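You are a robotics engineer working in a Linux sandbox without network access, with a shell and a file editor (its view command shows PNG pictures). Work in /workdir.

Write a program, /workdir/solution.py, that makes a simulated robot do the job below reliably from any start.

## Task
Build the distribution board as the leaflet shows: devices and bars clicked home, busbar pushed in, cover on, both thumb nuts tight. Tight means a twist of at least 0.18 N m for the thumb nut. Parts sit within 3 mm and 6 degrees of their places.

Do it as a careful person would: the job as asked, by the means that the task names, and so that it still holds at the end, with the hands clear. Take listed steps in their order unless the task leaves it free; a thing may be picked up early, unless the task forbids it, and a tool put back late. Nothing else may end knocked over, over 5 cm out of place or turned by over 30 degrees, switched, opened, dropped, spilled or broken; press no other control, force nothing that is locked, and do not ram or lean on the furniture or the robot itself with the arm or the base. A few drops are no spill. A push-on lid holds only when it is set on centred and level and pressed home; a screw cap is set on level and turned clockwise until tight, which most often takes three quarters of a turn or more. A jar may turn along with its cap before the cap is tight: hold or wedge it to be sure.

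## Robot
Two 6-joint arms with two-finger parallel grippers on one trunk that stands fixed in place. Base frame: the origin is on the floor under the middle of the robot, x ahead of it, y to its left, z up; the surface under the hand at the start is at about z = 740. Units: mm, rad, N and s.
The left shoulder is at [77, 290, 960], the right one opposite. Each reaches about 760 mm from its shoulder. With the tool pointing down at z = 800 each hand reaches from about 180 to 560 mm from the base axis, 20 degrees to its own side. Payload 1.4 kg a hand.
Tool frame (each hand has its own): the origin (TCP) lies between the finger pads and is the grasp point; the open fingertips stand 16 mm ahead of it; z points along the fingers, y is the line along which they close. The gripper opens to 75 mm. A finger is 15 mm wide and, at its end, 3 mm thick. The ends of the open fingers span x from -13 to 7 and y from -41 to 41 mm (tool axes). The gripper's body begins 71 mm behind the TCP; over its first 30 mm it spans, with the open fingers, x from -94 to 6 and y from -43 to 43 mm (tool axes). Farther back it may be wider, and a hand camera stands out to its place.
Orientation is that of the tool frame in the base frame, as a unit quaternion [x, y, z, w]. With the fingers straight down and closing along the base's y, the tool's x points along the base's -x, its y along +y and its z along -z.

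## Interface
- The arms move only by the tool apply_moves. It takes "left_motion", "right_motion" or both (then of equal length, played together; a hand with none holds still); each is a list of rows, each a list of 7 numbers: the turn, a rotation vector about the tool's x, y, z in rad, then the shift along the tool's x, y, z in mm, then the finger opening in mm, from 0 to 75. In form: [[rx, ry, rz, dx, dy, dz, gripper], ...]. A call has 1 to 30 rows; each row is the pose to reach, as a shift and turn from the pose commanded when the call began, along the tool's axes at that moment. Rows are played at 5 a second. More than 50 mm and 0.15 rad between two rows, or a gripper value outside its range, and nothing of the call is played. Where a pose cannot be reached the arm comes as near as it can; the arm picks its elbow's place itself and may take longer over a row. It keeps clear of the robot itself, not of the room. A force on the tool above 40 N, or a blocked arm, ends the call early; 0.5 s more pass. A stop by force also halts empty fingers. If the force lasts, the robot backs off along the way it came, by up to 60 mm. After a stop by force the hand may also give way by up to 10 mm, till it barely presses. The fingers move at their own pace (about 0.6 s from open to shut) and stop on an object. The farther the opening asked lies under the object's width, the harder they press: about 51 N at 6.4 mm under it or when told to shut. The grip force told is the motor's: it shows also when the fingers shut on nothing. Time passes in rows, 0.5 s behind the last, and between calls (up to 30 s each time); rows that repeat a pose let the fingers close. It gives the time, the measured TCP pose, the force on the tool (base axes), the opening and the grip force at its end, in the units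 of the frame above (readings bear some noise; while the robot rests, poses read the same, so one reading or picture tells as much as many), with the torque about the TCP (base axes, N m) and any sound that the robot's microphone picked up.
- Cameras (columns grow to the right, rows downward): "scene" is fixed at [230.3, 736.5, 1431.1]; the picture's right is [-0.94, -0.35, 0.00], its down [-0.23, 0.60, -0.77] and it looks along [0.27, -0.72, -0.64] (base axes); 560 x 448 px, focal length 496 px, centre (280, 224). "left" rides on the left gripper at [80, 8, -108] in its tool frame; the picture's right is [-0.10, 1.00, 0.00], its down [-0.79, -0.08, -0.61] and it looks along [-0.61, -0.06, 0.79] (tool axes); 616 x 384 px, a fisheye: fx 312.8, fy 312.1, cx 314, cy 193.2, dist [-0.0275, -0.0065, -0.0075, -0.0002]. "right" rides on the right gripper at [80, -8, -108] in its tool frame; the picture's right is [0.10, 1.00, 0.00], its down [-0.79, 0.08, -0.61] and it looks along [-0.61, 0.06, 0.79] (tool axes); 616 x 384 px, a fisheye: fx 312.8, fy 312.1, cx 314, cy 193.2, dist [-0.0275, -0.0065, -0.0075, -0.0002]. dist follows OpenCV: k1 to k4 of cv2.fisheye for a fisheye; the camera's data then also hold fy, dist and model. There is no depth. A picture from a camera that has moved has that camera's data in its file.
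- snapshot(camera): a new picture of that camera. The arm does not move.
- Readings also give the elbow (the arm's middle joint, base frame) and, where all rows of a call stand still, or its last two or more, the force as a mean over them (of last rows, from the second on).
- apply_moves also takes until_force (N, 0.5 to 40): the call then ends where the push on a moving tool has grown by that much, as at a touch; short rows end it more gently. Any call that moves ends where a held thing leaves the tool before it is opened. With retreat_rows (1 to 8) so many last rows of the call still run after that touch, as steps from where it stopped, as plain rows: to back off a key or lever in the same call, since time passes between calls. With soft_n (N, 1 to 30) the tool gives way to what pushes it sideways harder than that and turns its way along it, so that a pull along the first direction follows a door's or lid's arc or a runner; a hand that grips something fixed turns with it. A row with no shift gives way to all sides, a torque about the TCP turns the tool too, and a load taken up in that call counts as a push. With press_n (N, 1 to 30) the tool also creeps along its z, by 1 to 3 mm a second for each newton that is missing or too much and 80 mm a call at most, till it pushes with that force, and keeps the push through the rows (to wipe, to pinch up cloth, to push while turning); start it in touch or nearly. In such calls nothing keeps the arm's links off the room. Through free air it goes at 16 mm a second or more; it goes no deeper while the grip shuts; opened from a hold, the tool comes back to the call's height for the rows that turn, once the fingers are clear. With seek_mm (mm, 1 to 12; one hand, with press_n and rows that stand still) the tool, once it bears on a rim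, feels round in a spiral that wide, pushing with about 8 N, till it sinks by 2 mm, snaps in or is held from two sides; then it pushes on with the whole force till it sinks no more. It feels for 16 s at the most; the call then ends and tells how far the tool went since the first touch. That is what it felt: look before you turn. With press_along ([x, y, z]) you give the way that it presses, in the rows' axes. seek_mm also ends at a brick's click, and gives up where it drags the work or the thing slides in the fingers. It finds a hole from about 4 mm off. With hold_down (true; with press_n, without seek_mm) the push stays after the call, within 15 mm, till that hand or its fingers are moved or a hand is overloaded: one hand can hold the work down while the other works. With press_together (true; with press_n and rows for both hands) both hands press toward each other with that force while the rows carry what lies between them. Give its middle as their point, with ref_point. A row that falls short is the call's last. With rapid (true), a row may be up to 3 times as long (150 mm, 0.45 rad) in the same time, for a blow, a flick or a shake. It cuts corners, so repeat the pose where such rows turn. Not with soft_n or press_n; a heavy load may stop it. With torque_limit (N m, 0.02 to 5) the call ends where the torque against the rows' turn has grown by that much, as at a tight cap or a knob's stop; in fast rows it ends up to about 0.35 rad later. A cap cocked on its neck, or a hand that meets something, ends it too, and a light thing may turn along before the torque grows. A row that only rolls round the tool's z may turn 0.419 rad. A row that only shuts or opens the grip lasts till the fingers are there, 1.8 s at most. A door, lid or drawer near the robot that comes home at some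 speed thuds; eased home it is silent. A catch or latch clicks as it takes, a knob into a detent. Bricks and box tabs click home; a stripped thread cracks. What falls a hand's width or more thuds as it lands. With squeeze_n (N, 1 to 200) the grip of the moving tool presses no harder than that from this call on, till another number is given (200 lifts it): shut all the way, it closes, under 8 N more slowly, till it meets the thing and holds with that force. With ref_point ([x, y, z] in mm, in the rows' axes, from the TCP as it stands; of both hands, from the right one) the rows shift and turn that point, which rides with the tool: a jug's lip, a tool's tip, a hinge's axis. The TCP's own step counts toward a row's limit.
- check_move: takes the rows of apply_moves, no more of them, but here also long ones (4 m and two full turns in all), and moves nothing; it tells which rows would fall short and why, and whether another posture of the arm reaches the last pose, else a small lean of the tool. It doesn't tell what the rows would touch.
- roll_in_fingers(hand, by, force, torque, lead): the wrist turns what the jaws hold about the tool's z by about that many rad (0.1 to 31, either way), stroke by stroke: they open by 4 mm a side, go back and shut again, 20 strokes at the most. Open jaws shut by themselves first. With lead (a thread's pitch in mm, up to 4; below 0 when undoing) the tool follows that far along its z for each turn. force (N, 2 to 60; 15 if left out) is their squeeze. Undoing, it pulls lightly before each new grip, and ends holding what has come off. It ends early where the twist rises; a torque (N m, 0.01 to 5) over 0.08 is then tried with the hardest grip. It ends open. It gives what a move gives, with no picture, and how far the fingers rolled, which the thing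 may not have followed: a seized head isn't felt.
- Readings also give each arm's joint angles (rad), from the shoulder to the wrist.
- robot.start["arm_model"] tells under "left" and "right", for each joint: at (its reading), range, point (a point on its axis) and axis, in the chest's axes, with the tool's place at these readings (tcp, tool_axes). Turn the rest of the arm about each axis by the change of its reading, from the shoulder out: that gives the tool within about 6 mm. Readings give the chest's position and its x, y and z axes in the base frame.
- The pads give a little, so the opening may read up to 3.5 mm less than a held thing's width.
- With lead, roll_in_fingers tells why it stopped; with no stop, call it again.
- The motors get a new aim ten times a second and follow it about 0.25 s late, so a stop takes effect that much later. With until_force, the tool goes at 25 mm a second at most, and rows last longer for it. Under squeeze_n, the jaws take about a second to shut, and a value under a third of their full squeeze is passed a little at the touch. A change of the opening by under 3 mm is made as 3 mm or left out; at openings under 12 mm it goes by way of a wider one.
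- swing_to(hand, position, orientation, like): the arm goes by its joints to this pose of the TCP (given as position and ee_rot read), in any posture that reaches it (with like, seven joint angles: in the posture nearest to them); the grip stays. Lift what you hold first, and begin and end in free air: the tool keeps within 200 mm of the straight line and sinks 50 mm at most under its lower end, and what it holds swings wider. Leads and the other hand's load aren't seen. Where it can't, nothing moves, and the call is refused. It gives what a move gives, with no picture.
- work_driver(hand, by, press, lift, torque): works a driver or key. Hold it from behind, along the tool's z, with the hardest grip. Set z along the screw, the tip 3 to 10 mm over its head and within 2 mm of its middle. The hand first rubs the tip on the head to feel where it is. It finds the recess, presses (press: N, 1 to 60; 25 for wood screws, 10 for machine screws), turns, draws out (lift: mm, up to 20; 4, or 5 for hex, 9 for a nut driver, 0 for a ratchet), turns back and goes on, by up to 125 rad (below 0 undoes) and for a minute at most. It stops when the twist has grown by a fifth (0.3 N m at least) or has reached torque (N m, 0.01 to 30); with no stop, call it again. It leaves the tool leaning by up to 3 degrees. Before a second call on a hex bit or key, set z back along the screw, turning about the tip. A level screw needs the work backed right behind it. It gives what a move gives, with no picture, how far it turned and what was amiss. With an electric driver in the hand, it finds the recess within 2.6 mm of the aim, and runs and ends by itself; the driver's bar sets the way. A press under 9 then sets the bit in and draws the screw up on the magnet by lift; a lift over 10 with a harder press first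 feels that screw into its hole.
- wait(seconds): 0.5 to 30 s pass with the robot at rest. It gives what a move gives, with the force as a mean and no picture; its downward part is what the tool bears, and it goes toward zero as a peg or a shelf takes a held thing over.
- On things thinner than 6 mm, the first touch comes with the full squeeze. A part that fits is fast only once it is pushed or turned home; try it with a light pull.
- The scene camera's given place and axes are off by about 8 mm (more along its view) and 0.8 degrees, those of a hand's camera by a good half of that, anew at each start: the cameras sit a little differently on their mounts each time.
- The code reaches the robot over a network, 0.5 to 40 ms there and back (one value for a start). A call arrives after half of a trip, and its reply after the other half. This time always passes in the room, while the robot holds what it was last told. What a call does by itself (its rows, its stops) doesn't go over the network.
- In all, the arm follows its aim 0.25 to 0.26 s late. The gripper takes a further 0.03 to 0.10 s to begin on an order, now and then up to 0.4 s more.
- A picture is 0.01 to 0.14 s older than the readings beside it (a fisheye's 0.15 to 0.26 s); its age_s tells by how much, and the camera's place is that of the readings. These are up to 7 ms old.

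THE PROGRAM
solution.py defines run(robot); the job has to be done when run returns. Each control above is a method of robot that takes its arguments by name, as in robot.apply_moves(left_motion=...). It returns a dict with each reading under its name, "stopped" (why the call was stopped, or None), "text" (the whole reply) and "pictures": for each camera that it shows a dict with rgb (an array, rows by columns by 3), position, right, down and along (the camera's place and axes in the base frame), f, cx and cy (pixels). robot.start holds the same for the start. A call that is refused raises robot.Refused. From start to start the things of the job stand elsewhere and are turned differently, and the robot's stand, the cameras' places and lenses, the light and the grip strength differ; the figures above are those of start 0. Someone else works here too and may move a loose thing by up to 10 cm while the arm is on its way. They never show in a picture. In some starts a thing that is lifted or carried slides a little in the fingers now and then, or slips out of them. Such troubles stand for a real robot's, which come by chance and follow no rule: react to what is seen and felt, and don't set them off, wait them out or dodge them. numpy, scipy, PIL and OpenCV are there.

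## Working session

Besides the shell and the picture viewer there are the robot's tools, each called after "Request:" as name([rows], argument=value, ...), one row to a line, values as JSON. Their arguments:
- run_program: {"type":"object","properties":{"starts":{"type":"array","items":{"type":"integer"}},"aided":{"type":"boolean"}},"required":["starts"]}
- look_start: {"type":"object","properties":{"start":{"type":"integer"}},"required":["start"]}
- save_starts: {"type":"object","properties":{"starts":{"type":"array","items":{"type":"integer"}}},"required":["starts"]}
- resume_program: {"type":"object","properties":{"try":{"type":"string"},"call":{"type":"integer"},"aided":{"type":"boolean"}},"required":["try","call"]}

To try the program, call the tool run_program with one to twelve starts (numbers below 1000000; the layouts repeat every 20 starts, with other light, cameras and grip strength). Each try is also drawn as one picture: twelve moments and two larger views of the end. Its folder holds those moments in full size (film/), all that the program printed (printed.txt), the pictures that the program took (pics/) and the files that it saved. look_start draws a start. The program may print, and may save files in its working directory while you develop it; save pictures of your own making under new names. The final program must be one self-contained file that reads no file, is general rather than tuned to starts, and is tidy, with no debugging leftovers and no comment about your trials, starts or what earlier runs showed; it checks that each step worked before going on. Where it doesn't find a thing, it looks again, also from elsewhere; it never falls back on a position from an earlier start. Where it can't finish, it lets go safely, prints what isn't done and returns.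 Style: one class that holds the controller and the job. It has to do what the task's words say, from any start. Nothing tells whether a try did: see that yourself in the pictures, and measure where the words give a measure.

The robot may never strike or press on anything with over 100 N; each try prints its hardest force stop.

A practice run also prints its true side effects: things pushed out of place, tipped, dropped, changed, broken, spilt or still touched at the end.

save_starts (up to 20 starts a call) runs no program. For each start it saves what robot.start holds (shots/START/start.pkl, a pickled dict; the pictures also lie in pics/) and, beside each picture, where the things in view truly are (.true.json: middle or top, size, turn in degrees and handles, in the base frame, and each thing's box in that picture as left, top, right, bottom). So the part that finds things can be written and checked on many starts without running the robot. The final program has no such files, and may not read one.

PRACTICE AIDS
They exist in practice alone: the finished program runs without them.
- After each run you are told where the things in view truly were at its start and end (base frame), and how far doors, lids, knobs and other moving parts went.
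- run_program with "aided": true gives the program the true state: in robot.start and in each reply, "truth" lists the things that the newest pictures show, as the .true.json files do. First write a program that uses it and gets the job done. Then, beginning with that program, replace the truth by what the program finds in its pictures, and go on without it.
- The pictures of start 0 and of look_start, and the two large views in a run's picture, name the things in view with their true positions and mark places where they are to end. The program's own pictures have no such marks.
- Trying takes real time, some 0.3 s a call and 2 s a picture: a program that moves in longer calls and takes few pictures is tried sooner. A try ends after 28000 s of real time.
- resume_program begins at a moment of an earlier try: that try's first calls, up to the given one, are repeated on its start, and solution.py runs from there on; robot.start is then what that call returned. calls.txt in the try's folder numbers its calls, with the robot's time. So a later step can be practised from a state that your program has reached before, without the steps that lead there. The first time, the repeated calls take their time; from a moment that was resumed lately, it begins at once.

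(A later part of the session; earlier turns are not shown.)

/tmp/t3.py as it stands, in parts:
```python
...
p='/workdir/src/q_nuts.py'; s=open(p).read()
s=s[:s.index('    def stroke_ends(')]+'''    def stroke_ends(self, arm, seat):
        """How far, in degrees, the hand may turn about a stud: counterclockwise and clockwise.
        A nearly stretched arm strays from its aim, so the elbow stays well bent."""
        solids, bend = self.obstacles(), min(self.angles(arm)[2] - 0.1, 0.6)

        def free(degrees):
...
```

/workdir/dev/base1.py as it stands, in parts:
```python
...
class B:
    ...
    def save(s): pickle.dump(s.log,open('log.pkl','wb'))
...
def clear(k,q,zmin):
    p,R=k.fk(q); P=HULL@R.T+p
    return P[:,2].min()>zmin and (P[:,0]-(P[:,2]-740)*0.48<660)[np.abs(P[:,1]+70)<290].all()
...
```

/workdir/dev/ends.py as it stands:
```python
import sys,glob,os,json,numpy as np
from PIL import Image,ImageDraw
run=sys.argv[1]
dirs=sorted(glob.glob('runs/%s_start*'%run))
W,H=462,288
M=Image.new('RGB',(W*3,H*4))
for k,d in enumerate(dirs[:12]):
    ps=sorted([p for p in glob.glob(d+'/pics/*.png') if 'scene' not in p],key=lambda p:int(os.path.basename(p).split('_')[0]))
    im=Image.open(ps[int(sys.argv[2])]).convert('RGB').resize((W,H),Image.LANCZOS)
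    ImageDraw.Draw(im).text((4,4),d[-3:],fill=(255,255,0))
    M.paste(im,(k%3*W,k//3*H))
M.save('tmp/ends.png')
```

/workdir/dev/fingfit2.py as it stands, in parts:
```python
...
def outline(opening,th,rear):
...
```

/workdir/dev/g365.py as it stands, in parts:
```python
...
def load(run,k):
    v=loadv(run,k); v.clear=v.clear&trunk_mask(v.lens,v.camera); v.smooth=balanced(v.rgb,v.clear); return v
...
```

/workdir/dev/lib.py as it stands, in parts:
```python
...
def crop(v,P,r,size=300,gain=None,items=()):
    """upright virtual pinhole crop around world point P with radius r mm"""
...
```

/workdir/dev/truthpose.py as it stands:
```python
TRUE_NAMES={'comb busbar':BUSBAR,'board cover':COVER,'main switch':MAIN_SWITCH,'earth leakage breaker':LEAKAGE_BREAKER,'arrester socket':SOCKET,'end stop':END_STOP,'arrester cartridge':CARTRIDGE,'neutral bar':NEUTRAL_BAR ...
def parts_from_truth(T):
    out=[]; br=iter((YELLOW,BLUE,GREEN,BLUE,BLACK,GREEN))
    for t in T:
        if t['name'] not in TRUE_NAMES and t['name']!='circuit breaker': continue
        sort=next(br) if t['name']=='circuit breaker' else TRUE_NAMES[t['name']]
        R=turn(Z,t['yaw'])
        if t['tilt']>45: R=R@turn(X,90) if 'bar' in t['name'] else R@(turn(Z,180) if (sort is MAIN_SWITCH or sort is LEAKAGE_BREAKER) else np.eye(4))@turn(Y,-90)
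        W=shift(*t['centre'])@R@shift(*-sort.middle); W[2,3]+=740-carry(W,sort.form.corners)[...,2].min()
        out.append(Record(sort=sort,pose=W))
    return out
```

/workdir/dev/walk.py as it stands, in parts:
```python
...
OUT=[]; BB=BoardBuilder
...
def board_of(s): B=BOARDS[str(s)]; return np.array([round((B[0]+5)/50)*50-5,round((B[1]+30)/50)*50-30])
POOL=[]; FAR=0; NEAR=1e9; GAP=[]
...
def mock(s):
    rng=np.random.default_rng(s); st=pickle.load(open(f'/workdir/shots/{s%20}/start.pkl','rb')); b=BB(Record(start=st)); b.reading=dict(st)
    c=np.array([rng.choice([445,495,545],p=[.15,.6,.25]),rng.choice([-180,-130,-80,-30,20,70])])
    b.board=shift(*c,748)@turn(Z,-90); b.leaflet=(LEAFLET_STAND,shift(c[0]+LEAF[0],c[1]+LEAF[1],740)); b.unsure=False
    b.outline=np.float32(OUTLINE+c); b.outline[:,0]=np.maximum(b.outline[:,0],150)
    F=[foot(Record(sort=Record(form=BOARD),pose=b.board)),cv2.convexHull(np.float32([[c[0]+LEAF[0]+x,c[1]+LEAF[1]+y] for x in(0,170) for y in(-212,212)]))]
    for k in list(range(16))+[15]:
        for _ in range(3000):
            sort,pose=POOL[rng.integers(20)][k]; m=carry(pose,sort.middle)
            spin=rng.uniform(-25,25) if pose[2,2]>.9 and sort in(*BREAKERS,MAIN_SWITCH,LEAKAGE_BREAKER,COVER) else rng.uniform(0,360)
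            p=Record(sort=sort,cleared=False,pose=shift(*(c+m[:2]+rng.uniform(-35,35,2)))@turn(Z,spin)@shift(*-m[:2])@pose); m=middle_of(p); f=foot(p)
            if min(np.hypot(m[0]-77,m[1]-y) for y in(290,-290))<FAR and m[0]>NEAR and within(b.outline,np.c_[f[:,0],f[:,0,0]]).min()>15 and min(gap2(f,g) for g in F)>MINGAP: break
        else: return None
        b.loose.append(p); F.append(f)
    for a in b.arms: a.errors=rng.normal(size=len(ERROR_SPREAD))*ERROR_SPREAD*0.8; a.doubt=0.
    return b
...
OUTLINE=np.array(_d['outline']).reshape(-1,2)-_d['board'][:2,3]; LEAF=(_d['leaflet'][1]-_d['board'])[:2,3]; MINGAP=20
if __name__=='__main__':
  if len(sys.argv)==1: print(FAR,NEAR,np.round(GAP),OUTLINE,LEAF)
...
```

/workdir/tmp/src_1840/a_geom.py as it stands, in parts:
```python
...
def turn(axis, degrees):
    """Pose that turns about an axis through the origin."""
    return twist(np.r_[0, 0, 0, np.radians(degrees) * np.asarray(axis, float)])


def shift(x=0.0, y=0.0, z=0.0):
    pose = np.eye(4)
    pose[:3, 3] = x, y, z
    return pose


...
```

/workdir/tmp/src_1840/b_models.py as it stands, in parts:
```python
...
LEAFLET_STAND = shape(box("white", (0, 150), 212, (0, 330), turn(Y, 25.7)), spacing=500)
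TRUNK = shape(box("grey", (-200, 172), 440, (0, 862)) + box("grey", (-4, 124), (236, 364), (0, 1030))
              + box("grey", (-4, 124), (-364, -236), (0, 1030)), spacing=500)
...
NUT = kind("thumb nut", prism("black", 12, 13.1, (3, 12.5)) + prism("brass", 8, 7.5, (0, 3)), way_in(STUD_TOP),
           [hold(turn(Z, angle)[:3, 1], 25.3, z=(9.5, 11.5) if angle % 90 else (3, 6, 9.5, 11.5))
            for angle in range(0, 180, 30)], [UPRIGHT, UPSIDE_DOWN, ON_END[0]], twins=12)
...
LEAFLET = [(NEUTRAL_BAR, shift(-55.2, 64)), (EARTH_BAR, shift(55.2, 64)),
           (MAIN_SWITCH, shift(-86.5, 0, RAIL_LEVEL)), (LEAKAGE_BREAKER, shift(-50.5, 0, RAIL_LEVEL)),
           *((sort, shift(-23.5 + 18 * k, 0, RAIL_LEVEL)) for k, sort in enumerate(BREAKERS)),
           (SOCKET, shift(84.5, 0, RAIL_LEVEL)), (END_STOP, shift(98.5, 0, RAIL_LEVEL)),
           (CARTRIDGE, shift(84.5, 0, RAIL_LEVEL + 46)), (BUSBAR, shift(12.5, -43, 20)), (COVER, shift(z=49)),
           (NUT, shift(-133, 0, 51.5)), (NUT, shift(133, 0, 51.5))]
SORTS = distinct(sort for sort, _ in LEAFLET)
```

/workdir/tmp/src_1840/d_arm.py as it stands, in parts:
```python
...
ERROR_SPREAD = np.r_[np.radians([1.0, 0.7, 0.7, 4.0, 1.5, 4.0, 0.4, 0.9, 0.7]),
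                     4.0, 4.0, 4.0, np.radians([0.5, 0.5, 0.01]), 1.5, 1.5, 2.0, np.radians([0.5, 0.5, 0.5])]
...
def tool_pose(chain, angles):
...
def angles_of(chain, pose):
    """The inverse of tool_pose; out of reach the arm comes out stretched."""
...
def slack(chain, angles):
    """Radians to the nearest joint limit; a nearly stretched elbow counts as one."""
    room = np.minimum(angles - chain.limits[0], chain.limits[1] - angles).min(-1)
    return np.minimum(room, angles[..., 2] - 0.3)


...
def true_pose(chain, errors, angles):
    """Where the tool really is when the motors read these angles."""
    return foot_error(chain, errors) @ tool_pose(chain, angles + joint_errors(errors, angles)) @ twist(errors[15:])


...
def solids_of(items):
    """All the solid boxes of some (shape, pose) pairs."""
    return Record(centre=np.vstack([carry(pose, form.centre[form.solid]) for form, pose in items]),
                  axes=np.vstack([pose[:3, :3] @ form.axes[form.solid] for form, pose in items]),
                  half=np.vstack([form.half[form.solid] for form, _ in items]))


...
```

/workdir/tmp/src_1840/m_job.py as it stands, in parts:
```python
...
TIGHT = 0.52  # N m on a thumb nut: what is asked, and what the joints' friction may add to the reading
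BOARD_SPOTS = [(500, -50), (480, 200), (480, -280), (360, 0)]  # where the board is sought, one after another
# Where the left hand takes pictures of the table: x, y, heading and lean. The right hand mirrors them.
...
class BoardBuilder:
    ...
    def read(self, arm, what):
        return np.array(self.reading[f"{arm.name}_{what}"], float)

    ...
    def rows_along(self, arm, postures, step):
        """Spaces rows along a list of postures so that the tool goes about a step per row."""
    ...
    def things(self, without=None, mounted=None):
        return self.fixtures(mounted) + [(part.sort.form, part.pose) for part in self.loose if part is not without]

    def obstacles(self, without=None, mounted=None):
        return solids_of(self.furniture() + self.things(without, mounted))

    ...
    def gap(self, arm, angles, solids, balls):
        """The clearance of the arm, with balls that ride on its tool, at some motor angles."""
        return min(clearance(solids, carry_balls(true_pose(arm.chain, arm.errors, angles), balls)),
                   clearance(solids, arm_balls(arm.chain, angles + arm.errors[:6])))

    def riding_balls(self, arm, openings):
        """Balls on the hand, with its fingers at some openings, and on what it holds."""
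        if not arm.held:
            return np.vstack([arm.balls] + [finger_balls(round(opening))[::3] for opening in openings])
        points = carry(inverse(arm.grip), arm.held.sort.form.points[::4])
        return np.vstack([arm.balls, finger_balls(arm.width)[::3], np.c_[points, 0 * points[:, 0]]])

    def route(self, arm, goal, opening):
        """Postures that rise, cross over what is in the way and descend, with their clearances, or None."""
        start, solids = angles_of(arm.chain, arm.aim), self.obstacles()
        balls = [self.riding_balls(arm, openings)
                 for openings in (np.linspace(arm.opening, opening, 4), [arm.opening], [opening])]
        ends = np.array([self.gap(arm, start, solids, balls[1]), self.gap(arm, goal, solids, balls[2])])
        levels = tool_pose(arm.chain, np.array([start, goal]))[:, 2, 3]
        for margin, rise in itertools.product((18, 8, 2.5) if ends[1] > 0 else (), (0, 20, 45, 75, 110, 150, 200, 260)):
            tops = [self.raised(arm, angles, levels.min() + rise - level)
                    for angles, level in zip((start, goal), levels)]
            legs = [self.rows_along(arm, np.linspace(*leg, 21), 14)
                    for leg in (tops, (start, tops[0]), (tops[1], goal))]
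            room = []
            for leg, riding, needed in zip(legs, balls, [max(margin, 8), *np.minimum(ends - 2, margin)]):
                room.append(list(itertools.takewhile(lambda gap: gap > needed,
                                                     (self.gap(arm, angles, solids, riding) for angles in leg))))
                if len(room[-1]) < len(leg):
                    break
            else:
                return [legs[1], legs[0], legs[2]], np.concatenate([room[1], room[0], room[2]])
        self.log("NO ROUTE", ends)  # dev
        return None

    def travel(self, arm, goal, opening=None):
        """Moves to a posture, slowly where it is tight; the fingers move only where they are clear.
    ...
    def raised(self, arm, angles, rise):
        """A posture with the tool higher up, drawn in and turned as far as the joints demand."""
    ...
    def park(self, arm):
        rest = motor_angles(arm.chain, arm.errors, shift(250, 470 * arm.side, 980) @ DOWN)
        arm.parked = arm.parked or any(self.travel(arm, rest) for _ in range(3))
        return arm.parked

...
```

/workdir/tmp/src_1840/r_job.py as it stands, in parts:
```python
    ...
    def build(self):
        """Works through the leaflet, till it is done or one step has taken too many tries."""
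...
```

```bash
cd /workdir && cat dev/lib.py | head -20; cat > dev/routes.py <<'E'
# collects the carrying travels of offline walks: python dev/routes.py OUT seeds...
import sys,copy
exec(open('/workdir/dev/walk.py').read().split("if __name__")[0])
REC=[]; _route=BB.route
def route(b,arm,goal,opening):
    r=_route(b,arm,goal,opening)
    if arm.held and r is not None:
        REC.append(dict(side=b.arms.index(arm) if False else int(arm.side>0),start=angles_of(arm.chain,arm.aim),goal=goal,errors=arm.errors,grip=arm.grip,width=arm.width,sort=arm.held.sort.name,
            board=b.board,leaflet=b.leaflet[1],loose=[(p.sort.name,p.pose) for p in b.loose],mounted=len(b.mounted),seed=SEED,
            top=tool_pose(arm.chain,np.vstack(r[0]))[:,2,3].max()))
    return r
BB.route=route
def real(s):
    rng=np.random.default_rng(s); st=pickle.load(open(f'/workdir/shots/{s%20}/start.pkl','rb')); b=BB(Record(start=st)); b.reading=dict(st)
    c=board_of(s); b.board=shift(*c,748)@turn(Z,-90); b.leaflet=(LEAFLET_STAND,shift(c[0]+LEAF[0],c[1]+LEAF[1],740)); b.unsure=False
    b.outline=np.float32(OUTLINE+c); b.outline[:,0]=np.maximum(b.outline[:,0],150)
    b.loose=[Record(sort=sort,cleared=False,pose=shift(*c)@pose) for sort,pose in POOL[s]]
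    b.loose.append(Record(sort=NUT,cleared=False,pose=shift(c[0]+120,c[1]+130,740)))
    for a in b.arms: a.errors=rng.normal(size=len(ERROR_SPREAD))*ERROR_SPREAD*0.8; a.doubt=0.
    return b
if __name__=='__main__':
  for SEED in map(int,sys.argv[2:]):
    b=real(SEED); t=time.time(); OUT.clear()
    for a in b.arms: b.park(a)
    b.build()
    print(SEED,len(b.mounted),'%.0fs'%(time.time()-t),' '.join('%s%d'%(r['sort'][:2],r['top']-740) for r in REC if r['seed']==SEED),flush=True)
    pickle.dump(REC,open(sys.argv[1],'wb'))
E
export OMP_NUM_THREADS=1 OPENBLAS_NUM_THREADS=1; (timeout 280 python dev/routes.py tmp/rt0.pkl 14 0 2 4 6 8 10 12 16 18 > tmp/rt0.txt 2>&1 &) ; timeout 280 python dev/routes.py tmp/rt1.pkl 11 1 3 5 7 9 13 15 17 19 > tmp/rt1.txt 2>&1; sleep 3; cat tmp/rt0.txt tmp/rt1.txt
```

```text
import glob, pickle, json, sys, os, re
from PIL import Image
sys.path.insert(0,'/workdir/dev'); import build as _b
open('/workdir/tmp/src.py','w').write(_b.source()); exec(compile(_b.source(),'/workdir/tmp/src.py','exec'))
np.set_printoptions(precision=2,suppress=True,linewidth=200)
def campose(p):
    T=np.eye(4); R=np.array([p['right'],p['down'],p['along']],float).T; u,_,v=np.linalg.svd(R); T[:3,:3]=u@v; T[:3,3]=p['position']; return T
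def oldlog(run):
    out=[]
    for tag,c,r,cmd,last in pickle.load(open(f'/workdir/runs/{run}/log.pkl','rb')):
        if c=='scene': continue
        p=r['pictures'][c]
        T=np.eye(4); T[:3,:3]=Rotation.from_quat(last[c+'_ee_rot']).as_matrix(); T[:3,3]=last[c+'_position']
        out.append(Record(hand=c,rgb=p['rgb'],lens=lens_of(p),pose=campose(p),tool=T,q=np.array(last[c+'_joint angles'])[[0,1,3,4,5,6]],width=last[c+'_width'],truth=r.get('truth'),last=last))
    return out
def zoom(rgb,boxx,sc,path,grid=20,gain=1.0,pts=()):
    x0,y0,x1,y1=boxx
    im=cv2.resize(np.clip(rgb[y0:y1,x0:x1]*gain,0,255).astype(np.uint8),None,fx=sc,fy=sc,interpolation=cv2.INTER_CUBIC)
    for P,col in pts:
        for u,v in P: cv2.circle(im,(int(((u-x0+.5)*sc-.5)*16),int(((v-y0+.5)*sc-.5)*16)),14,col,-1,cv2.LINE_AA,4)
14 17 51s bu73 ne67 ne148 ne148 ea39 ea124 ea158 ma161 ma189 ea130 ea180 ye137 ye288 bl359 gr370 bl78 bl358 bl371 gr180 ar126 ar201 en57 en166 ar72 ar158 bu84 co77 co169 th147 th155 th153
0 17 45s bu128 ne60 ne141 ne88 gr174 ea133 ea117 ea148 ma78 ma217 ea46 ea182 ye150 ye211 bl197 gr199 bl136 bl203 bl203 gr207 ar186 en60 en182 ar45 ar160 bu111 co48 co152 th43 th152 th161 th154
2 17 46s bu115 ne126 ne174 ne129 ea86 ea122 ea150 ma164 ma194 ea116 ea234 ea233 ye366 bl144 bl156 gr141 gr191 bl166 bl199 gr162 ar61 ar170 en49 en161 ar131 bu108 co149 th137 th146 th151 th148
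4 17 41s bu119 th89 ne78 ne113 ne143 ea157 ea85 ea129 ma96 ma194 ea259 ea200 ye168 ye200 bl203 gr203 bl170 bl200 bl203 gr98 gr197 ar229 en53 en174 ar150 bu116 co146 th160 th171 th151
6 17 33s bu125 ne103 ne89 ne89 ea44 ea155 ea126 ma135 ma175 ea121 ea186 ea273 ye380 bl373 gr165 bl163 bl210 bl208 gr208 ar202 en65 en155 ar69 ar162 bu155 co76 co173 th112 th128
8 17 40s ne86 ne177 ne122 ea102 ea134 ea124 ma121 ma146 ea192 ea180 ye155 ye182 bl187 gr187 bl187 bl187 gr187 ar238 en31 en175 ar151 bu149 co42 co155 th40 th142 th146 th146
11 17 51s bu94 th103 ne136 ne222 ne156 ea159 ea184 ea93 ma154 ma167 ea230 ea203 ye170 ye201 bl204 gr150 gr203 bl131 bl202 bl202 gr205 ar67 ar223 en150 ar152 bu103 co163 th143 th51 th161
1 17 36s ne59 ne140 ne97 ea186 ea126 ma154 ma183 ea173 ea212 ye249 bl309 gr176 gr190 bl186 bl176 gr196 ar191 en181 ar156 bu120 co154 th46 th169 th168 th152
3 17 42s bu64 ne35 ne101 ne107 ea110 ea79 ea59 ma227 ma176 ea146 ea183 ye232 bl194 gr159 bl155 bl192 bl174 gr75 gr189 ar43 ar222 en134 en132 ar153 bu138 co221 th35 th147 th153 th142
5 10 74s bl137 ne140 ne147 ne86 ea108 ea112 ea68 ma148 ma211 ea241 ea181 ye157 bl157 gr197 bl204 bl196 gr98 gr198
7 17 38s bu153 ne104 ne151 ne115 ea41 ea137 ea58 ma89 ma255 ea120 ea203 ye81 ye294 bl167 gr162 bl188 bl189 gr223 ar191 en56 en151 ar170 bu156 co142 co164 th117 th145 th125 th149
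9 17 37s bu142 ne62 ne185 ne131 ea114 ea113 ea147 ma176 ea194 ye366 bl195 gr196 bl169 bl206 gr198 ar42 ar193 en66 en146 ar153 bu110 co157 th147 th156 th150
```

```bash
cd /workdir && cat > dev/routes2.py <<'E'
import sys
exec(open('/workdir/dev/walk.py').read().split("if __name__")[0])
R=pickle.load(open('tmp/rt0.pkl','rb'))+pickle.load(open('tmp/rt1.pkl','rb'))
S={s.name:s for s in SORTS}
st=pickle.load(open('/workdir/shots/0/start.pkl','rb'))
def setup(r):
    b=BB(Record(start=st)); b.unsure=False; b.board=r['board']; b.leaflet=(LEAFLET_STAND,r['leaflet'])
    b.loose=[Record(sort=S[n],pose=p) for n,p in r['loose']]; b.mounted=[Record(sort=s,seat=t) for s,t in LEAFLET[:r['mounted']]]
    a=b.arms[r['side']]; a.errors=r['errors']; a.grip=r['grip']; a.width=r['width']; a.opening=0; a.held=Record(sort=S[r['sort']]); a.aim=tool_pose(a.chain,r['start'])
    return b,a
if __name__=='__main__':
  for r in R:
    if r['top']-740<228: continue
    b,a=setup(r); balls=b.riding_balls(a,()); start,goal=r['start'],r['goal']
    lv=tool_pose(a.chain,np.array([start,goal]))[:,2,3]
    out=[]
    for rise in (110,150,200):
        tops=[b.raised(a,q,lv.min()+rise-l) for q,l in zip((start,goal),lv)]
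        leg=b.rows_along(a,np.linspace(*tops,21),14)
        g=[[b.gap(a,q,solids_of(it),balls) for q in leg] for it in ([b.leaflet],b.things(),[(TRUNK,np.eye(4))])]
        out.append('/'.join('%d'%min(x) for x in g))
    print(r['seed'],r['sort'][:5],int(r['top']-740),np.round(tool_pose(a.chain,start)[:3,3]).astype(int),np.round(np.degrees(goal-start)).astype(int),out)
E
OMP_NUM_THREADS=1 python dev/routes2.py
```

```text
14 yello 288 [446 498 825] [-60  23 -46  25  -2  10] ['25/25/25', '25/25/25', '25/25/25']
14 blue  359 [514 223 826] [-25  18 -37  18   0  -3] ['25/25/25', '25/25/25', '25/25/25']
14 green 370 [542 343 824] [-41  10 -23  -1   4 -42] ['25/25/25', '25/25/25', '25/25/25']
14 blue  358 [465 438 828] [-56  32 -62  34  -5  14] ['25/25/25', '25/25/25', '25/25/25']
14 black 371 [465 305 826] [-42  26 -50   4   6 -42] ['25/25/25', '25/25/25', '25/25/25']
2 earth 234 [418 463 774] [-68  13  -1  56  19  71] ['25/-8/25', '25/3/25', '25/25/25']
2 earth 233 [261 260 827] [-27  59 -96  25   3 -39] ['25/25/25', '25/25/25', '25/25/25']
2 yello 366 [435 362 826] [-49  28 -54  12   5 -36] ['25/25/25', '25/25/25', '25/25/25']
4 earth 259 [629 400 799] [-62  -4   6  60  57  49] ['25/-8/25', '25/2/25', '25/25/25']
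4 arres 229 [ 287 -109  769] [-44  -3  -8  -8  68 -92] ['25/-4/25', '25/3/25', '25/25/25']
6 earth 273 [259 360 830] [-42  61 -99  27 -36 146] ['25/25/25', '25/25/25', '25/25/25']
6 yello 380 [431 369 831] [-47  26 -51   4   4 -53] ['25/25/25', '25/25/25', '25/25/25']
6 blue  373 [509 333 829] [-42  11 -25  -5   6 -39] ['25/25/25', '25/25/25', '25/25/25']
8 arres 238 [232 -63 778] [-53 -10   6 -29  69 -72] ['25/-6/25', '25/9/25', '25/25/25']
11 earth 230 [651 353 770] [-46 -31  63  40  39  46] ['25/-8/25', '25/-7/25', '25/25/25']
1 yello 249 [515 366 837] [-45   8 -19   3   4 -23] ['25/25/25', '25/25/25', '25/25/25']
1 blue  309 [304 340 836] [-50  51 -90  23   5 -40] ['25/25/25', '25/25/25', '25/25/25']
3 yello 232 [546 278 822] [-41  14 -31   4   6 -24] ['25/25/25', '25/25/25', '25/25/25']
5 earth 241 [334 403 782] [-102   22  -44  -55   24   50] ['25/-13/25', '25/3/25', '25/25/25']
7 main  255 [ 372 -354  796] [ 18   8 -39 -21  77  15] ['25/-2/25', '25/13/25', '25/25/25']
7 yello 294 [429 510 828] [-60  29 -57  34  -5  30] ['25/25/25', '25/25/25', '25/25/25']
9 yello 366 [565 330 823] [-40   0  -4 -10   4 -35] ['25/25/25', '25/25/25', '25/25/25']
```

```bash
cd /workdir && cat > /tmp/r3.py <<'E'
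exec(open('/workdir/dev/routes2.py').read().replace("if __name__=='__main__':","if 0:"))
for r in R:
    if r['top']-740<270: continue
    b,a=setup(r); balls=b.riding_balls(a,()); start,goal=r['start'],r['goal']; solids=b.obstacles()
    lv=tool_pose(a.chain,np.array([start,goal]))[:,2,3]
    out=[]
    ends=[b.gap(a,q,solids,balls) for q in (start,goal)]
    for rise in (45,75,110,150,200,260):
        tops=[b.raised(a,q,lv.min()+rise-l) for q,l in zip((start,goal),lv)]
        legs=[b.rows_along(a,np.linspace(*leg,21),14) for leg in (tops,(start,tops[0]),(tops[1],goal))]
        out.append('/'.join('%.1f'%min(b.gap(a,q,solids,balls) for q in leg) for leg in legs))
    print(r['seed'],r['sort'][:5],int(r['top']-740),np.round(ends,1),out)
E
OMP_NUM_THREADS=1 python /tmp/r3.py
```

```text
14 yello 288 [17.8 13.3] ['-11.0/25.0/13.3', '11.0/25.0/12.1', '25.0/25.0/10.3', '25.0/25.0/9.4', '25.0/25.0/12.5', '25.0/25.0/13.3']
14 blue  359 [17.8 14.4] ['-10.4/25.0/14.4', '10.0/25.0/11.6', '25.0/25.0/9.9', '25.0/25.0/9.3', '25.0/25.0/11.2', '25.0/25.0/14.0']
14 green 370 [16.  14.4] ['-10.7/15.9/11.5', '6.9/15.9/6.5', '25.0/15.1/7.0', '25.0/14.9/7.8', '25.0/14.7/9.1', '25.0/14.5/13.4']
14 blue  358 [17.8 11.4] ['-8.4/25.0/11.4', '12.2/25.0/9.7', '25.0/25.0/9.0', '25.0/25.0/8.5', '25.0/25.0/8.2', '25.0/25.0/11.4']
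14 black 371 [17.8 11.3] ['-11.0/25.0/11.3', '9.5/25.0/11.1', '25.0/25.0/9.2', '25.0/25.0/8.4', '25.0/25.0/7.8', '25.0/25.0/9.9']
2 yello 366 [17.8 13.3] ['-10.5/25.0/13.2', '10.0/25.0/9.5', '25.0/25.0/8.4', '25.0/25.0/8.7', '25.0/25.0/10.9', '25.0/25.0/13.3']
6 earth 273 [18.1 11.6] ['-7.2/25.0/11.6', '17.4/25.0/10.6', '25.0/25.0/9.2', '25.0/25.0/11.5', '25.0/25.0/11.6', '25.0/25.0/11.6']
6 yello 380 [18.1 13.6] ['-9.9/25.0/11.1', '13.0/25.0/8.3', '25.0/25.0/8.4', '25.0/25.0/7.5', '25.0/25.0/11.4', '25.0/25.0/13.6']
6 blue  373 [18.1 14.5] ['-10.7/25.0/12.8', '10.3/25.0/9.9', '25.0/25.0/9.2', '25.0/25.0/8.7', '25.0/25.0/10.5', '25.0/25.0/13.1']
1 blue  309 [18.   9.6] ['-10.2/25.0/8.4', '9.9/25.0/2.0', '25.0/25.0/2.8', '25.0/25.0/7.1', '25.0/25.0/8.6', '25.0/25.0/9.6']
7 yello 294 [17.9 13.4] ['-10.2/25.0/11.3', '12.7/25.0/8.9', '25.0/25.0/9.0', '25.0/25.0/9.3', '25.0/25.0/13.4', '25.0/25.0/13.4']
9 yello 366 [17.8 13.3] ['-10.3/23.8/13.1', '7.2/24.0/8.7', '25.0/24.5/8.1', '25.0/24.6/8.5', '25.0/25.0/9.0', '25.0/25.0/11.7']
```

```bash
cd /workdir && python - <<'E'
p='src/m_job.py'; s=open(p).read()
old='''            tops = [self.raised(arm, angles, levels.min() + rise - level)
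                    for angles, level in zip((start, goal), levels)]
            legs = [self.rows_along(arm, np.linspace(*leg, 21), 14)
                    for leg in (tops, (start, tops[0]), (tops[1], goal))]
'''
new='''            up, down = (np.array([self.raised(arm, angles, height)
                                  for height in np.linspace(0, levels.min() + rise - level, 7)])
                        for angles, level in zip((start, goal), levels))
            legs = [self.rows_along(arm, leg, 14) for leg in (np.linspace(up[-1], down[-1], 21), up, down[::-1])]
'''
assert old in s
s=s.replace(old,new)
s=s.replace('''"""Postures that rise, cross over what is in the way and descend, with their clearances, or None."""''','''"""Postures that rise upright, cross low over what is in the way and descend, with their clearances, or None."""''')
open(p,'w').write(s)
E
awk 'length>120' src/m_job.py
cat > /tmp/r4.py <<'E'
exec(open('/workdir/dev/routes2.py').read().replace("if __name__=='__main__':","if 0:"))
old,new,rooms,t=[],[],[],time.time()
for r in R:
    b,a=setup(r); x=b.route(a,r['goal'],0)
    if x is None: print('NO',r['seed'],r['sort']); continue
    top=tool_pose(a.chain,np.vstack(x[0]))[:,2,3].max()
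    old.append(r['top']-740); new.append(top-740)
    if new[-1]>240 or new[-1]>old[-1]+15: print(r['seed'],r['sort'],int(old[-1]),int(new[-1]),'%.1f'%x[1].min())
print(len(old),np.percentile(old,[50,75,90,97,100]),np.percentile(new,[50,75,90,97,100]),time.time()-t)
E
OMP_NUM_THREADS=1 python /tmp/r4.py
```

```text
        self.log("servo", self.pose(arm)[:3, 3] - pose[:3, 3], untwist(inverse(pose) @ self.pose(arm))[3:] * 57.3)  # dev
14 earth bar 39 56 19.8
2 blue breaker 156 191 14.5
2 blue breaker 166 200 10.5
4 earth leakage breaker 259 259 19.9
6 earth leakage breaker 273 240 11.4
6 green breaker 165 200 2.6
8 green breaker 187 358 3.7
8 blue breaker 187 226 8.8
8 end stop 31 50 19.8
8 thumb nut 40 57 19.8
11 thumb nut 51 69 19.7
3 green breaker 159 194 4.5
3 end stop 132 171 9.0
3 thumb nut 35 54 19.8
5 earth leakage breaker 241 241 20.0
7 main switch 255 255 14.6
7 blue breaker 188 222 2.9
9 green breaker 196 372 3.3
9 arrester socket 42 61 19.8
338 [153.87 187.45 208.26 286.44 380.49] [153.89 189.04 203.73 229.1  372.91] 17.39659881591797
```

```bash
cd /workdir && cat > /tmp/es.py <<'E'
import glob,json,os,numpy as np
from PIL import Image,ImageDraw
def crops(d,P,n,half):
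    out=[]
    for p in glob.glob(d+'/pics/*.json'):
        if 'scene' in p: continue
        j=json.load(open(p)); R=np.array([j['right'],j['down'],j['along']]); q=R@(np.array(P,float)-j['position'])
        th=np.arccos(q[2]/np.linalg.norm(q)); r=np.hypot(q[0],q[1]); u,v=314+312*th*q[0]/r,193+312*th*q[1]/r
        if 60<u<556 and 30<v<200: out.append((np.linalg.norm(q),int(os.path.basename(p).split('_')[0]),p,u,v))
    return sorted(out)[:n]
items=[]
for d,P in (('runs/052_start391',(385,62,745)),('runs/052_start391',(545,-179,775)),('runs/052_start390',(422,-463,745)),('runs/052_start390',(495,-129,775)),('runs/052_start392',(559,-185,765)),('runs/052_start392',(302,-46,747))):
    items+=crops(d,P,3,0)
M=Image.new('RGB',(6*230,3*190))
for k,(dist,c,p,u,v) in enumerate(items):
    im=Image.open(p[:-4]+'png').convert('RGB').crop((int(u-85),int(v-70),int(u+85),int(v+70))).resize((230,190),Image.LANCZOS)
    ImageDraw.Draw(im).text((3,3),'%s %d'%(p[14:17],c),fill=(255,255,0)); M.paste(im,(k//3*230,k%3*190))
M.save('tmp/m.png')
E
python /tmp/es.py
```

```text
(no output)
```

View /workdir/tmp/m.png

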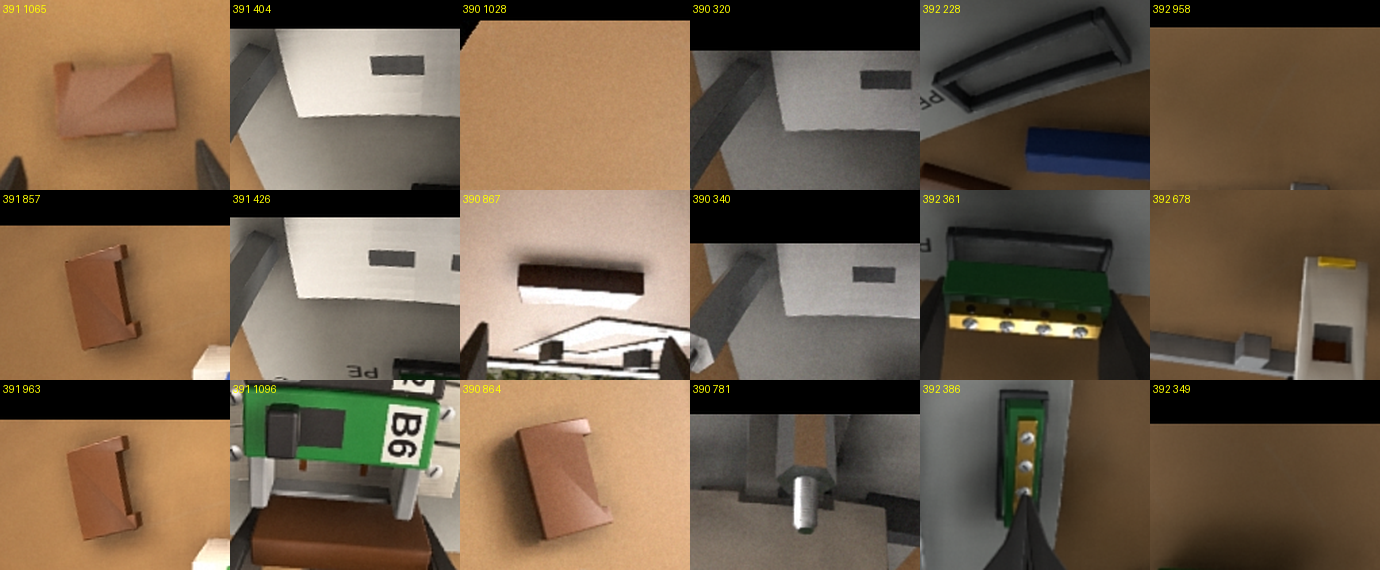

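```bash
cd /workdir && cat > /tmp/es.py <<'E'
import glob,json,os,numpy as np
from PIL import Image,ImageDraw
def crops(d,P,n,lo):
    out=[]; N=len(open(d+'/calls.txt').readlines())
    for p in glob.glob(d+'/pics/*.json'):
        c=int(os.path.basename(p).split('_')[0])
        if 'scene' in p or c<lo*N: continue
        j=json.load(open(p)); R=np.array([j['right'],j['down'],j['along']]); q=R@(np.array(P,float)-j['position'])
        th=np.arccos(q[2]/np.linalg.norm(q)); r=np.hypot(q[0],q[1]); u,v=314+312*th*q[0]/r,193+312*th*q[1]/r
        if 60<u<556 and 30<v<250: out.append((np.linalg.norm(q),c,p,u,v))
    return sorted(out)[:n]
items=[]
for d,P,lo in (('runs/052_start391',(545,-179,785),.63),('runs/052_start390',(495,-129,785),.66),('runs/052_start393',(495,-79,785),.66)):
    items+=crops(d,P,4,lo)
M=Image.new('RGB',(4*345,3*270))
for k,(dist,c,p,u,v) in enumerate(items):
    im=Image.open(p[:-4]+'png').convert('RGB').crop((int(u-115),int(v-90),int(u+115),int(v+90))).resize((345,270),Image.LANCZOS)
    ImageDraw.Draw(im).text((3,3),'%s %d'%(p[14:17],c),fill=(255,255,0)); M.paste(im,(k%4*345,k//4*270))
M.save('tmp/m.png')
E
python /tmp/es.py; ls tmp/*.png | tr '\n' ' ' | cut -c1-900
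```

```text
tmp/a.png tmp/b.png tmp/bars.png tmp/ends.png tmp/leaf0.png tmp/leaf1.png tmp/leaf10.png tmp/leaf11.png tmp/leaf2.png tmp/leaf3.png tmp/leaf4.png tmp/leaf5.png tmp/leaf6.png tmp/leaf7.png tmp/leaf8.png tmp/leaf9.png tmp/m.png tmp/m0.png tmp/m12.png tmp/m18.png tmp/m6.png 
```

View /workdir/tmp/m.png

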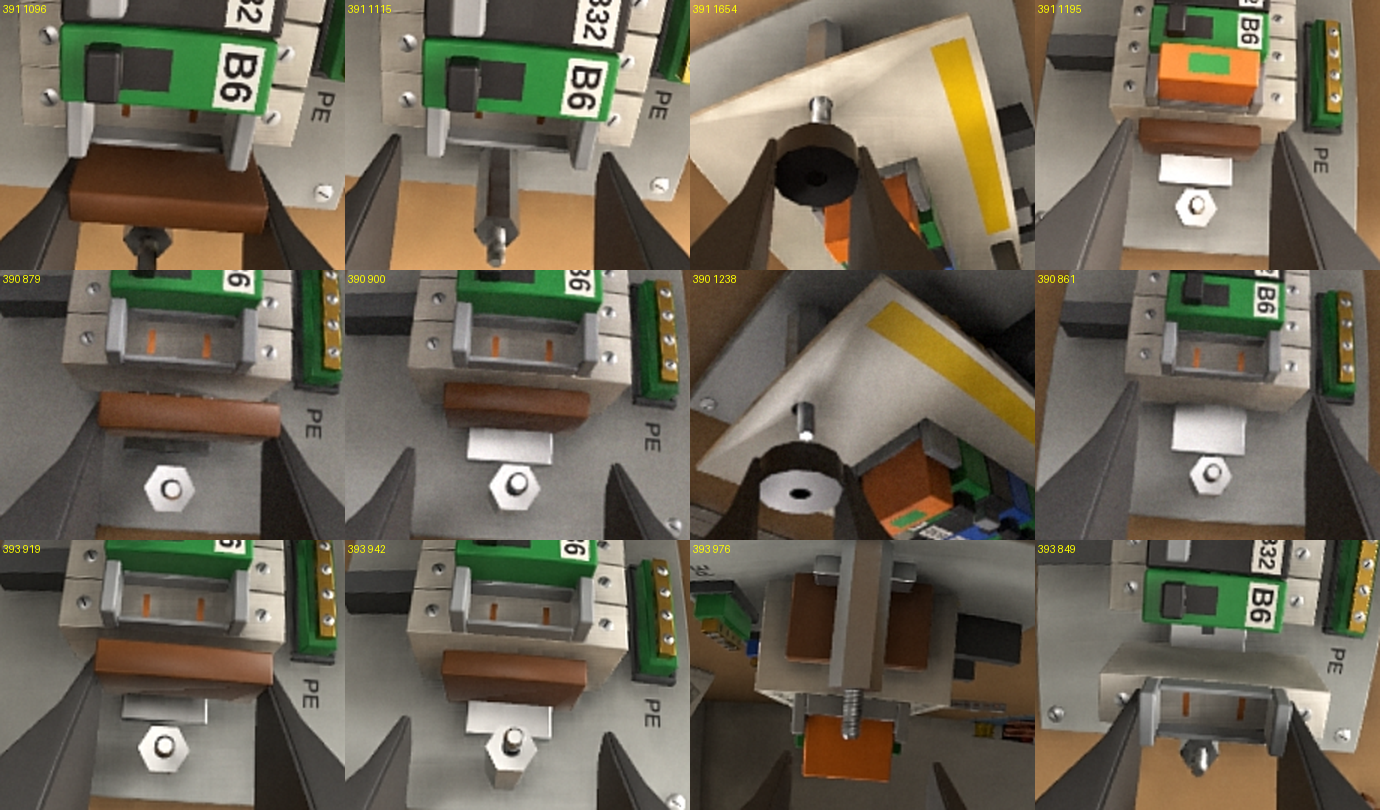

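```bash
cd /workdir && cat > /tmp/r3.py <<'E'
exec(open('/workdir/dev/routes2.py').read().replace("if __name__=='__main__':","if 0:"))
for r in R:
    if (r['seed'],r['sort'][:2]) not in((8,'gr'),(9,'gr'),(8,'bl'),(7,'bl'),(6,'gr'),(3,'gr'),(2,'bl')): continue
    b,a=setup(r); balls=b.riding_balls(a,()); start,goal=r['start'],r['goal']; solids=b.obstacles()
    x=b.route(a,goal,0); top=tool_pose(a.chain,np.vstack(x[0]))[:,2,3].max()
    if top<r['top']+15: continue
    lv=tool_pose(a.chain,np.array([start,goal]))[:,2,3]
    ends=[b.gap(a,q,solids,balls) for q in (start,goal)]
    print(r['seed'],r['sort'][:5],int(r['top']-740),int(top-740),np.round(ends,1),'elbow',np.round([start[2],goal[2]],2),'slack',np.round(slack(a.chain,np.array([start,goal])),2))
    for nm,q in (('up',start),('down',goal)):
        P=[b.raised(a,q,h) for h in range(0,130,10)]
        print('  ',nm,np.round([b.gap(a,p,solids,balls) for p in P],1),np.round((true_pose(a.chain,a.errors,P[-1])-true_pose(a.chain,a.errors,P[0]))[:3,3]))
E
OMP_NUM_THREADS=1 python /tmp/r3.py
```

```text
2 blue  156 191 [17.8 14.5] elbow [1.24 0.71] slack [0.79 0.32]
   up [17.8 25.  25.  25.  25.  25.  25.  25.  25.  25.  25.  25.  25. ] [ -1.  -1. 120.]
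   down [14.5 14.5 14.6 14.8 14.8 17.8 22.1 25.  25.  25.  25.  25.  25. ] [  2.   1. 123.]
2 blue  166 200 [17.8 11.4] elbow [1.61 0.45] slack [0.36 0.15]
   up [17.8 25.  25.  25.  25.  25.  25.  25.  25.  25.  25.  25.  25. ] [  1.  -0. 119.]
   down [11.4 14.5 14.7 11.6  8.2 12.7 18.4 25.  25.  25.  25.  25.  25. ] [-30.  26. 119.]
6 green 165 200 [18.1  9.5] elbow [1.16 0.37] slack [0.26 0.07]
   up [18.1 25.  25.  25.  25.  25.  25.  25.  25.  25.  25.  25.  25. ] [ 35.   1. 119.]
   down [ 9.5  6.4  6.7  3.5  0.4  8.7 18.  25.  25.  25.  25.  25.  25. ] [-38.  31. 120.]
8 green 187 358 [17.8  9.5] elbow [0.9  0.37] slack [0.47 0.07]
   up [17.8 25.  25.  25.  25.  25.  25.  25.  25.  25.  25.  25.  25. ] [  8.  -2. 120.]
   down [ 9.5  6.4  6.7  3.6  3.7  8.5 17.7 25.  25.  25.  25.  25.  25. ] [-37.  28. 120.]
8 blue  187 226 [17.8 11.2] elbow [0.88 0.39] slack [0.58 0.09]
   up [17.8 25.  25.  25.  25.  25.  25.  25.  25.  25.  25.  25.  25. ] [ -2.  -1. 120.]
   down [11.2 11.3 11.5  8.4  8.5 11.  18.4 25.  25.  25.  25.  25.  25. ] [-36.  29. 120.]
3 green 159 194 [17.9  9.4] elbow [1.34 0.41] slack [0.79 0.11]
   up [17.9 25.  25.  25.  25.  25.  25.  25.  25.  25.  25.  25.  25. ] [  0.  -0. 120.]
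   down [ 9.4  9.4  6.4  6.4  3.1  8.4 17.9 25.  25.  25.  25.  25.  25. ] [-29.  27. 120.]
7 blue  188 222 [17.9  9.7] elbow [1.98 0.39] slack [0.64 0.09]
   up [17.9 25.  25.  25.  25.  25.  25.  25.  25.  25.  25.  25.  25. ] [ -0.   1. 120.]
   down [ 9.7  6.7  6.8  3.8  0.8  8.5 17.6 25.  25.  25.  25.  25.  25. ] [-41.  30. 119.]
9 green 196 372 [17.8  9.5] elbow [0.78 0.4 ] slack [0.28 0.1 ]
   up [17.8 25.  25.  25.  25.  25.  25.  25.  25.  25.  25.  25.  25. ] [ 26.   4. 121.]
   down [ 9.5  6.2  6.4  3.2  3.2  7.8 17.  24.7 25.  25.  25.  25.  25. ] [-37.  29. 118.]
```

```bash
cd /workdir && python - <<'E'
p='src/m_job.py'; s=open(p).read()
old=s[s.index('        """Postures that rise upright'):s.index('            room = []\n')]
new='''        """Postures that rise, cross over what is in the way and descend, with their clearances, or None. The route
        is kept low, lest a part fall far: where the joints' direct way up or down bows too much, it goes upright."""
        start, solids = angles_of(arm.chain, arm.aim), self.obstacles()
        balls = [self.riding_balls(arm, openings)
                 for openings in (np.linspace(arm.opening, opening, 4), [arm.opening], [opening])]
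        ends = np.array([self.gap(arm, start, solids, balls[1]), self.gap(arm, goal, solids, balls[2])])
        levels = tool_pose(arm.chain, np.array([start, goal]))[:, 2, 3]
        margins = (18, 8, 2.5) if ends[1] > 0 else ()
        for margin, rise, stages in itertools.product(margins, (0, 20, 45, 75, 110, 150, 200, 260), (1, 6)):
            up, down = (np.array([self.raised(arm, angles, height)
                                  for height in np.linspace(0, levels.min() + rise - level, stages + 1)])
                        for angles, level in zip((start, goal), levels))
            legs = [self.rows_along(arm, leg, 14) for leg in (np.linspace(up[-1], down[-1], 21), up, down[::-1])]
'''
s=s.replace(old,new); open(p,'w').write(s)
E
sed -n '/def route/,/def travel/p' src/m_job.py; awk 'length>120 && !/# dev/' src/m_job.py; OMP_NUM_THREADS=1 python /tmp/r4.py
```

```text
    def route(self, arm, goal, opening):
        """Postures that rise, cross over what is in the way and descend, with their clearances, or None. The route
        is kept low, lest a part fall far: where the joints' direct way up or down bows too much, it goes upright."""
        start, solids = angles_of(arm.chain, arm.aim), self.obstacles()
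        balls = [self.riding_balls(arm, openings)
                 for openings in (np.linspace(arm.opening, opening, 4), [arm.opening], [opening])]
        ends = np.array([self.gap(arm, start, solids, balls[1]), self.gap(arm, goal, solids, balls[2])])
        levels = tool_pose(arm.chain, np.array([start, goal]))[:, 2, 3]
        margins = (18, 8, 2.5) if ends[1] > 0 else ()
        for margin, rise, stages in itertools.product(margins, (0, 20, 45, 75, 110, 150, 200, 260), (1, 6)):
            up, down = (np.array([self.raised(arm, angles, height)
                                  for height in np.linspace(0, levels.min() + rise - level, stages + 1)])
                        for angles, level in zip((start, goal), levels))
            legs = [self.rows_along(arm, leg, 14) for leg in (np.linspace(up[-1], down[-1], 21), up, down[::-1])]
            room = []
            for leg, riding, needed in zip(legs, balls, [max(margin, 8), *np.minimum(ends - 2, margin)]):
                room.append(list(itertools.takewhile(lambda gap: gap > needed,
                                                     (self.gap(arm, angles, solids, riding) for angles in leg))))
                if len(room[-1]) < len(leg):
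                    break
            else:
                return [legs[1], legs[0], legs[2]], np.concatenate([room[1], room[0], room[2]])
        self.log("NO ROUTE", ends)  # dev
        return None

    def travel(self, arm, goal, opening=None):
14 earth bar 39 56 19.8
14 green breaker 370 369 13.3
2 yellow breaker 366 366 13.3
2 blue breaker 156 191 14.5
2 blue breaker 166 200 10.5
4 earth leakage breaker 259 259 19.9
6 earth leakage breaker 273 240 11.4
6 yellow breaker 380 380 13.6
6 blue breaker 373 373 13.1
8 blue breaker 187 226 8.8
8 end stop 31 50 19.8
8 thumb nut 40 57 19.8
11 thumb nut 51 69 19.7
1 yellow breaker 249 249 13.6
1 blue breaker 309 309 8.6
3 green breaker 159 194 3.8
3 end stop 132 171 9.2
3 thumb nut 35 54 19.8
5 earth leakage breaker 241 241 20.0
5 yellow breaker 157 232 8.1
7 main switch 255 255 14.6
7 yellow breaker 294 294 13.4
9 yellow breaker 366 366 11.6
9 arrester socket 42 61 19.8
338 [153.87 187.45 208.26 286.44 380.49] [153.89 189.53 205.56 241.39 380.63] 24.950000047683716
```

```bash
cd /workdir && python - <<'E'
p='src/m_job.py'; s=open(p).read()
old=s[s.index('        """Postures that rise, cross over'):s.index('                room.append(list(itertools.takewhile')]
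new='''        """Postures that rise, cross over what is in the way and descend, with their clearances, or None. The way up
        and down is direct or, in stages, upright. A part is carried low if it can be, as it may fall."""
        start, solids = angles_of(arm.chain, arm.aim), self.obstacles()
        balls = [self.riding_balls(arm, openings)
                 for openings in (np.linspace(arm.opening, opening, 4), [arm.opening], [opening])]
        ends = np.array([self.gap(arm, start, solids, balls[1]), self.gap(arm, goal, solids, balls[2])])
        levels = tool_pose(arm.chain, np.array([start, goal]))[:, 2, 3]
        for (over, beside), rise, stages in itertools.product(MARGINS if ends[1] > 0 else (), RISES, (1, 6)):
            if arm.held and rise > 150 and beside > 8:
                continue
            up, down = (np.array([self.raised(arm, angles, height)
                                  for height in np.linspace(0, levels.min() + rise - level, stages + 1)])
                        for angles, level in zip((start, goal), levels))
            legs = [self.rows_along(arm, leg, 14) for leg in (np.linspace(up[-1], down[-1], 21), up, down[::-1])]
            room = []
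            for leg, riding, needed in zip(legs, balls, [over, *np.minimum(ends - 2, beside)]):
'''
s=s.replace(old,new)
s=s.replace('''BOARD_SPOTS = [''','''RISES = (0, 20, 45, 75, 110, 150, 200, 260)  # how high a route may cross
MARGINS = ((18, 18), (18, 8), (8, 8), (8, 2.5))  # the room it leaves as it crosses, and on its way up and down
BOARD_SPOTS = [''',1)
open(p,'w').write(s)
E
awk 'length>120 && !/# dev/' src/m_job.py
cat > /tmp/r4.py <<'E'
exec(open('/workdir/dev/routes2.py').read().replace("if __name__=='__main__':","if 0:"))
import textwrap
s=open('tmp/src_1840/m_job.py').read(); exec(textwrap.dedent(s[s.index('    def route('):s.index('    def travel(')]))
old,new,t=[],[],[0,0]
for r in R:
    b,a=setup(r); t0=time.time(); x=b.route(a,r['goal'],0); t1=time.time(); y=route(b,a,r['goal'],0); t[0]+=t1-t0; t[1]+=time.time()-t1
    if x is None or y is None: print('NO',r['seed'],r['sort'],x is None,y is None); continue
    top=lambda x:tool_pose(a.chain,np.vstack(x[0]))[:,2,3].max()-740
    old.append(top(y)); new.append(top(x))
    if new[-1]>240 or abs(new[-1]-old[-1])>5: print(r['seed'],r['sort'][:6],int(old[-1]),int(new[-1]),'room %.1f > %.1f'%(y[1].min(),x[1].min()))
print(len(old),np.percentile(old,[50,75,90,97,100]),np.percentile(new,[50,75,90,97,100]),t)
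E
OMP_NUM_THREADS=1 python /tmp/r4.py
```

```text
14 yellow 287 198 room 12.5 > 11.6
14 blue b 359 198 room 14.0 > 12.8
14 green  369 295 room 13.4 > 9.1
14 blue b 358 205 room 11.4 > 10.6
14 black  371 198 room 9.9 > 11.3
2 yellow 366 199 room 13.3 > 8.4
2 blue b 156 191 room 8.2 > 14.5
2 blue b 166 200 room 9.4 > 10.5
4 earth  259 259 room 19.9 > 19.9
6 earth  273 240 room 11.5 > 11.4
6 yellow 380 202 room 13.6 > 8.4
6 blue b 373 198 room 13.1 > 9.2
8 blue b 352 226 room 8.0 > 8.8
1 yellow 249 249 room 13.6 > 13.6
1 blue b 309 309 room 8.6 > 8.6
3 yellow 232 192 room 8.3 > 9.6
5 earth  241 241 room 20.0 > 20.0
5 blue b 157 192 room 8.5 > 8.9
7 main s 255 255 room 14.6 > 14.6
7 yellow 294 202 room 13.4 > 9.0
7 blue b 167 202 room 8.5 > 8.6
7 green  162 197 room 9.4 > 8.5
9 yellow 366 193 room 11.7 > 8.1
9 blue b 169 203 room 9.2 > 8.5
338 [153.89 188.17 210.77 293.89 380.63] [153.89 191.12 203.78 232.28 309.75] [24.06886076927185, 14.229197025299072]
```

```bash
cd /workdir
export OMP_NUM_THREADS=1 OPENBLAS_NUM_THREADS=1; (timeout 330 python dev/walk.py 100 101 102 103 104 105 > tmp/w0.txt 2>&1 &) ; timeout 330 python dev/walk.py 106 107 108 109 110 111 > tmp/w1.txt 2>&1; sleep 5; cut -c1-260 tmp/w0.txt tmp/w1.txt; python dev/ends.py 052 -1; python dev/bars.py 052 383,384,386,387,388,389,390,391,392,393,394,395 6,6,56,106,56,56,56,6,-44,106,106,106
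```

```text
100 [ 545. -180.] OK 30 moves 47s  <NUT ends 25 -65> <NUT ends 165 -60>
101 [545.  20.] OK 30 moves 35s  <NUT ends 75 -105> <NUT ends 20 -70>
102 [495. -30.] OK 29 moves 42s  <NUT ends 90 -135> <NUT ends 60 -120>
103 [ 495. -180.] OK 27 moves 40s  <NUT ends 85 -95> <NUT ends 100 -80>
104 [545. -80.] OK 30 moves 45s  <DRAG busbar> <DRAG cover> <NUT ends 35 -55> <NUT ends 60 -165>
105 [495.  70.] OK 27 moves 38s  <NUT ends 50 -130> <NUT ends 100 -80>
106 [545. -80.] OK 30 moves 45s  <NUT ends 35 -55> <NUT ends 100 -80>
107 [495.  70.] OK 29 moves 34s  <NUT ends 55 -125> <NUT ends 90 -90>
108 [545.  70.] OK 28 moves 36s  <DRAG arrester cartr> <NUT ends 65 -115> <NUT ends 0 -45>
109 [ 495. -130.] OK 30 moves 49s  <NUT ends 40 -50> <NUT ends 120 -105>
110 [545. -30.] OK 27 moves 39s  <NUT ends 70 -65> <NUT ends 60 -75>
111 [495.  20.] OK 28 moves 45s  <NUT ends 80 -100> <NUT ends 105 -120>
```

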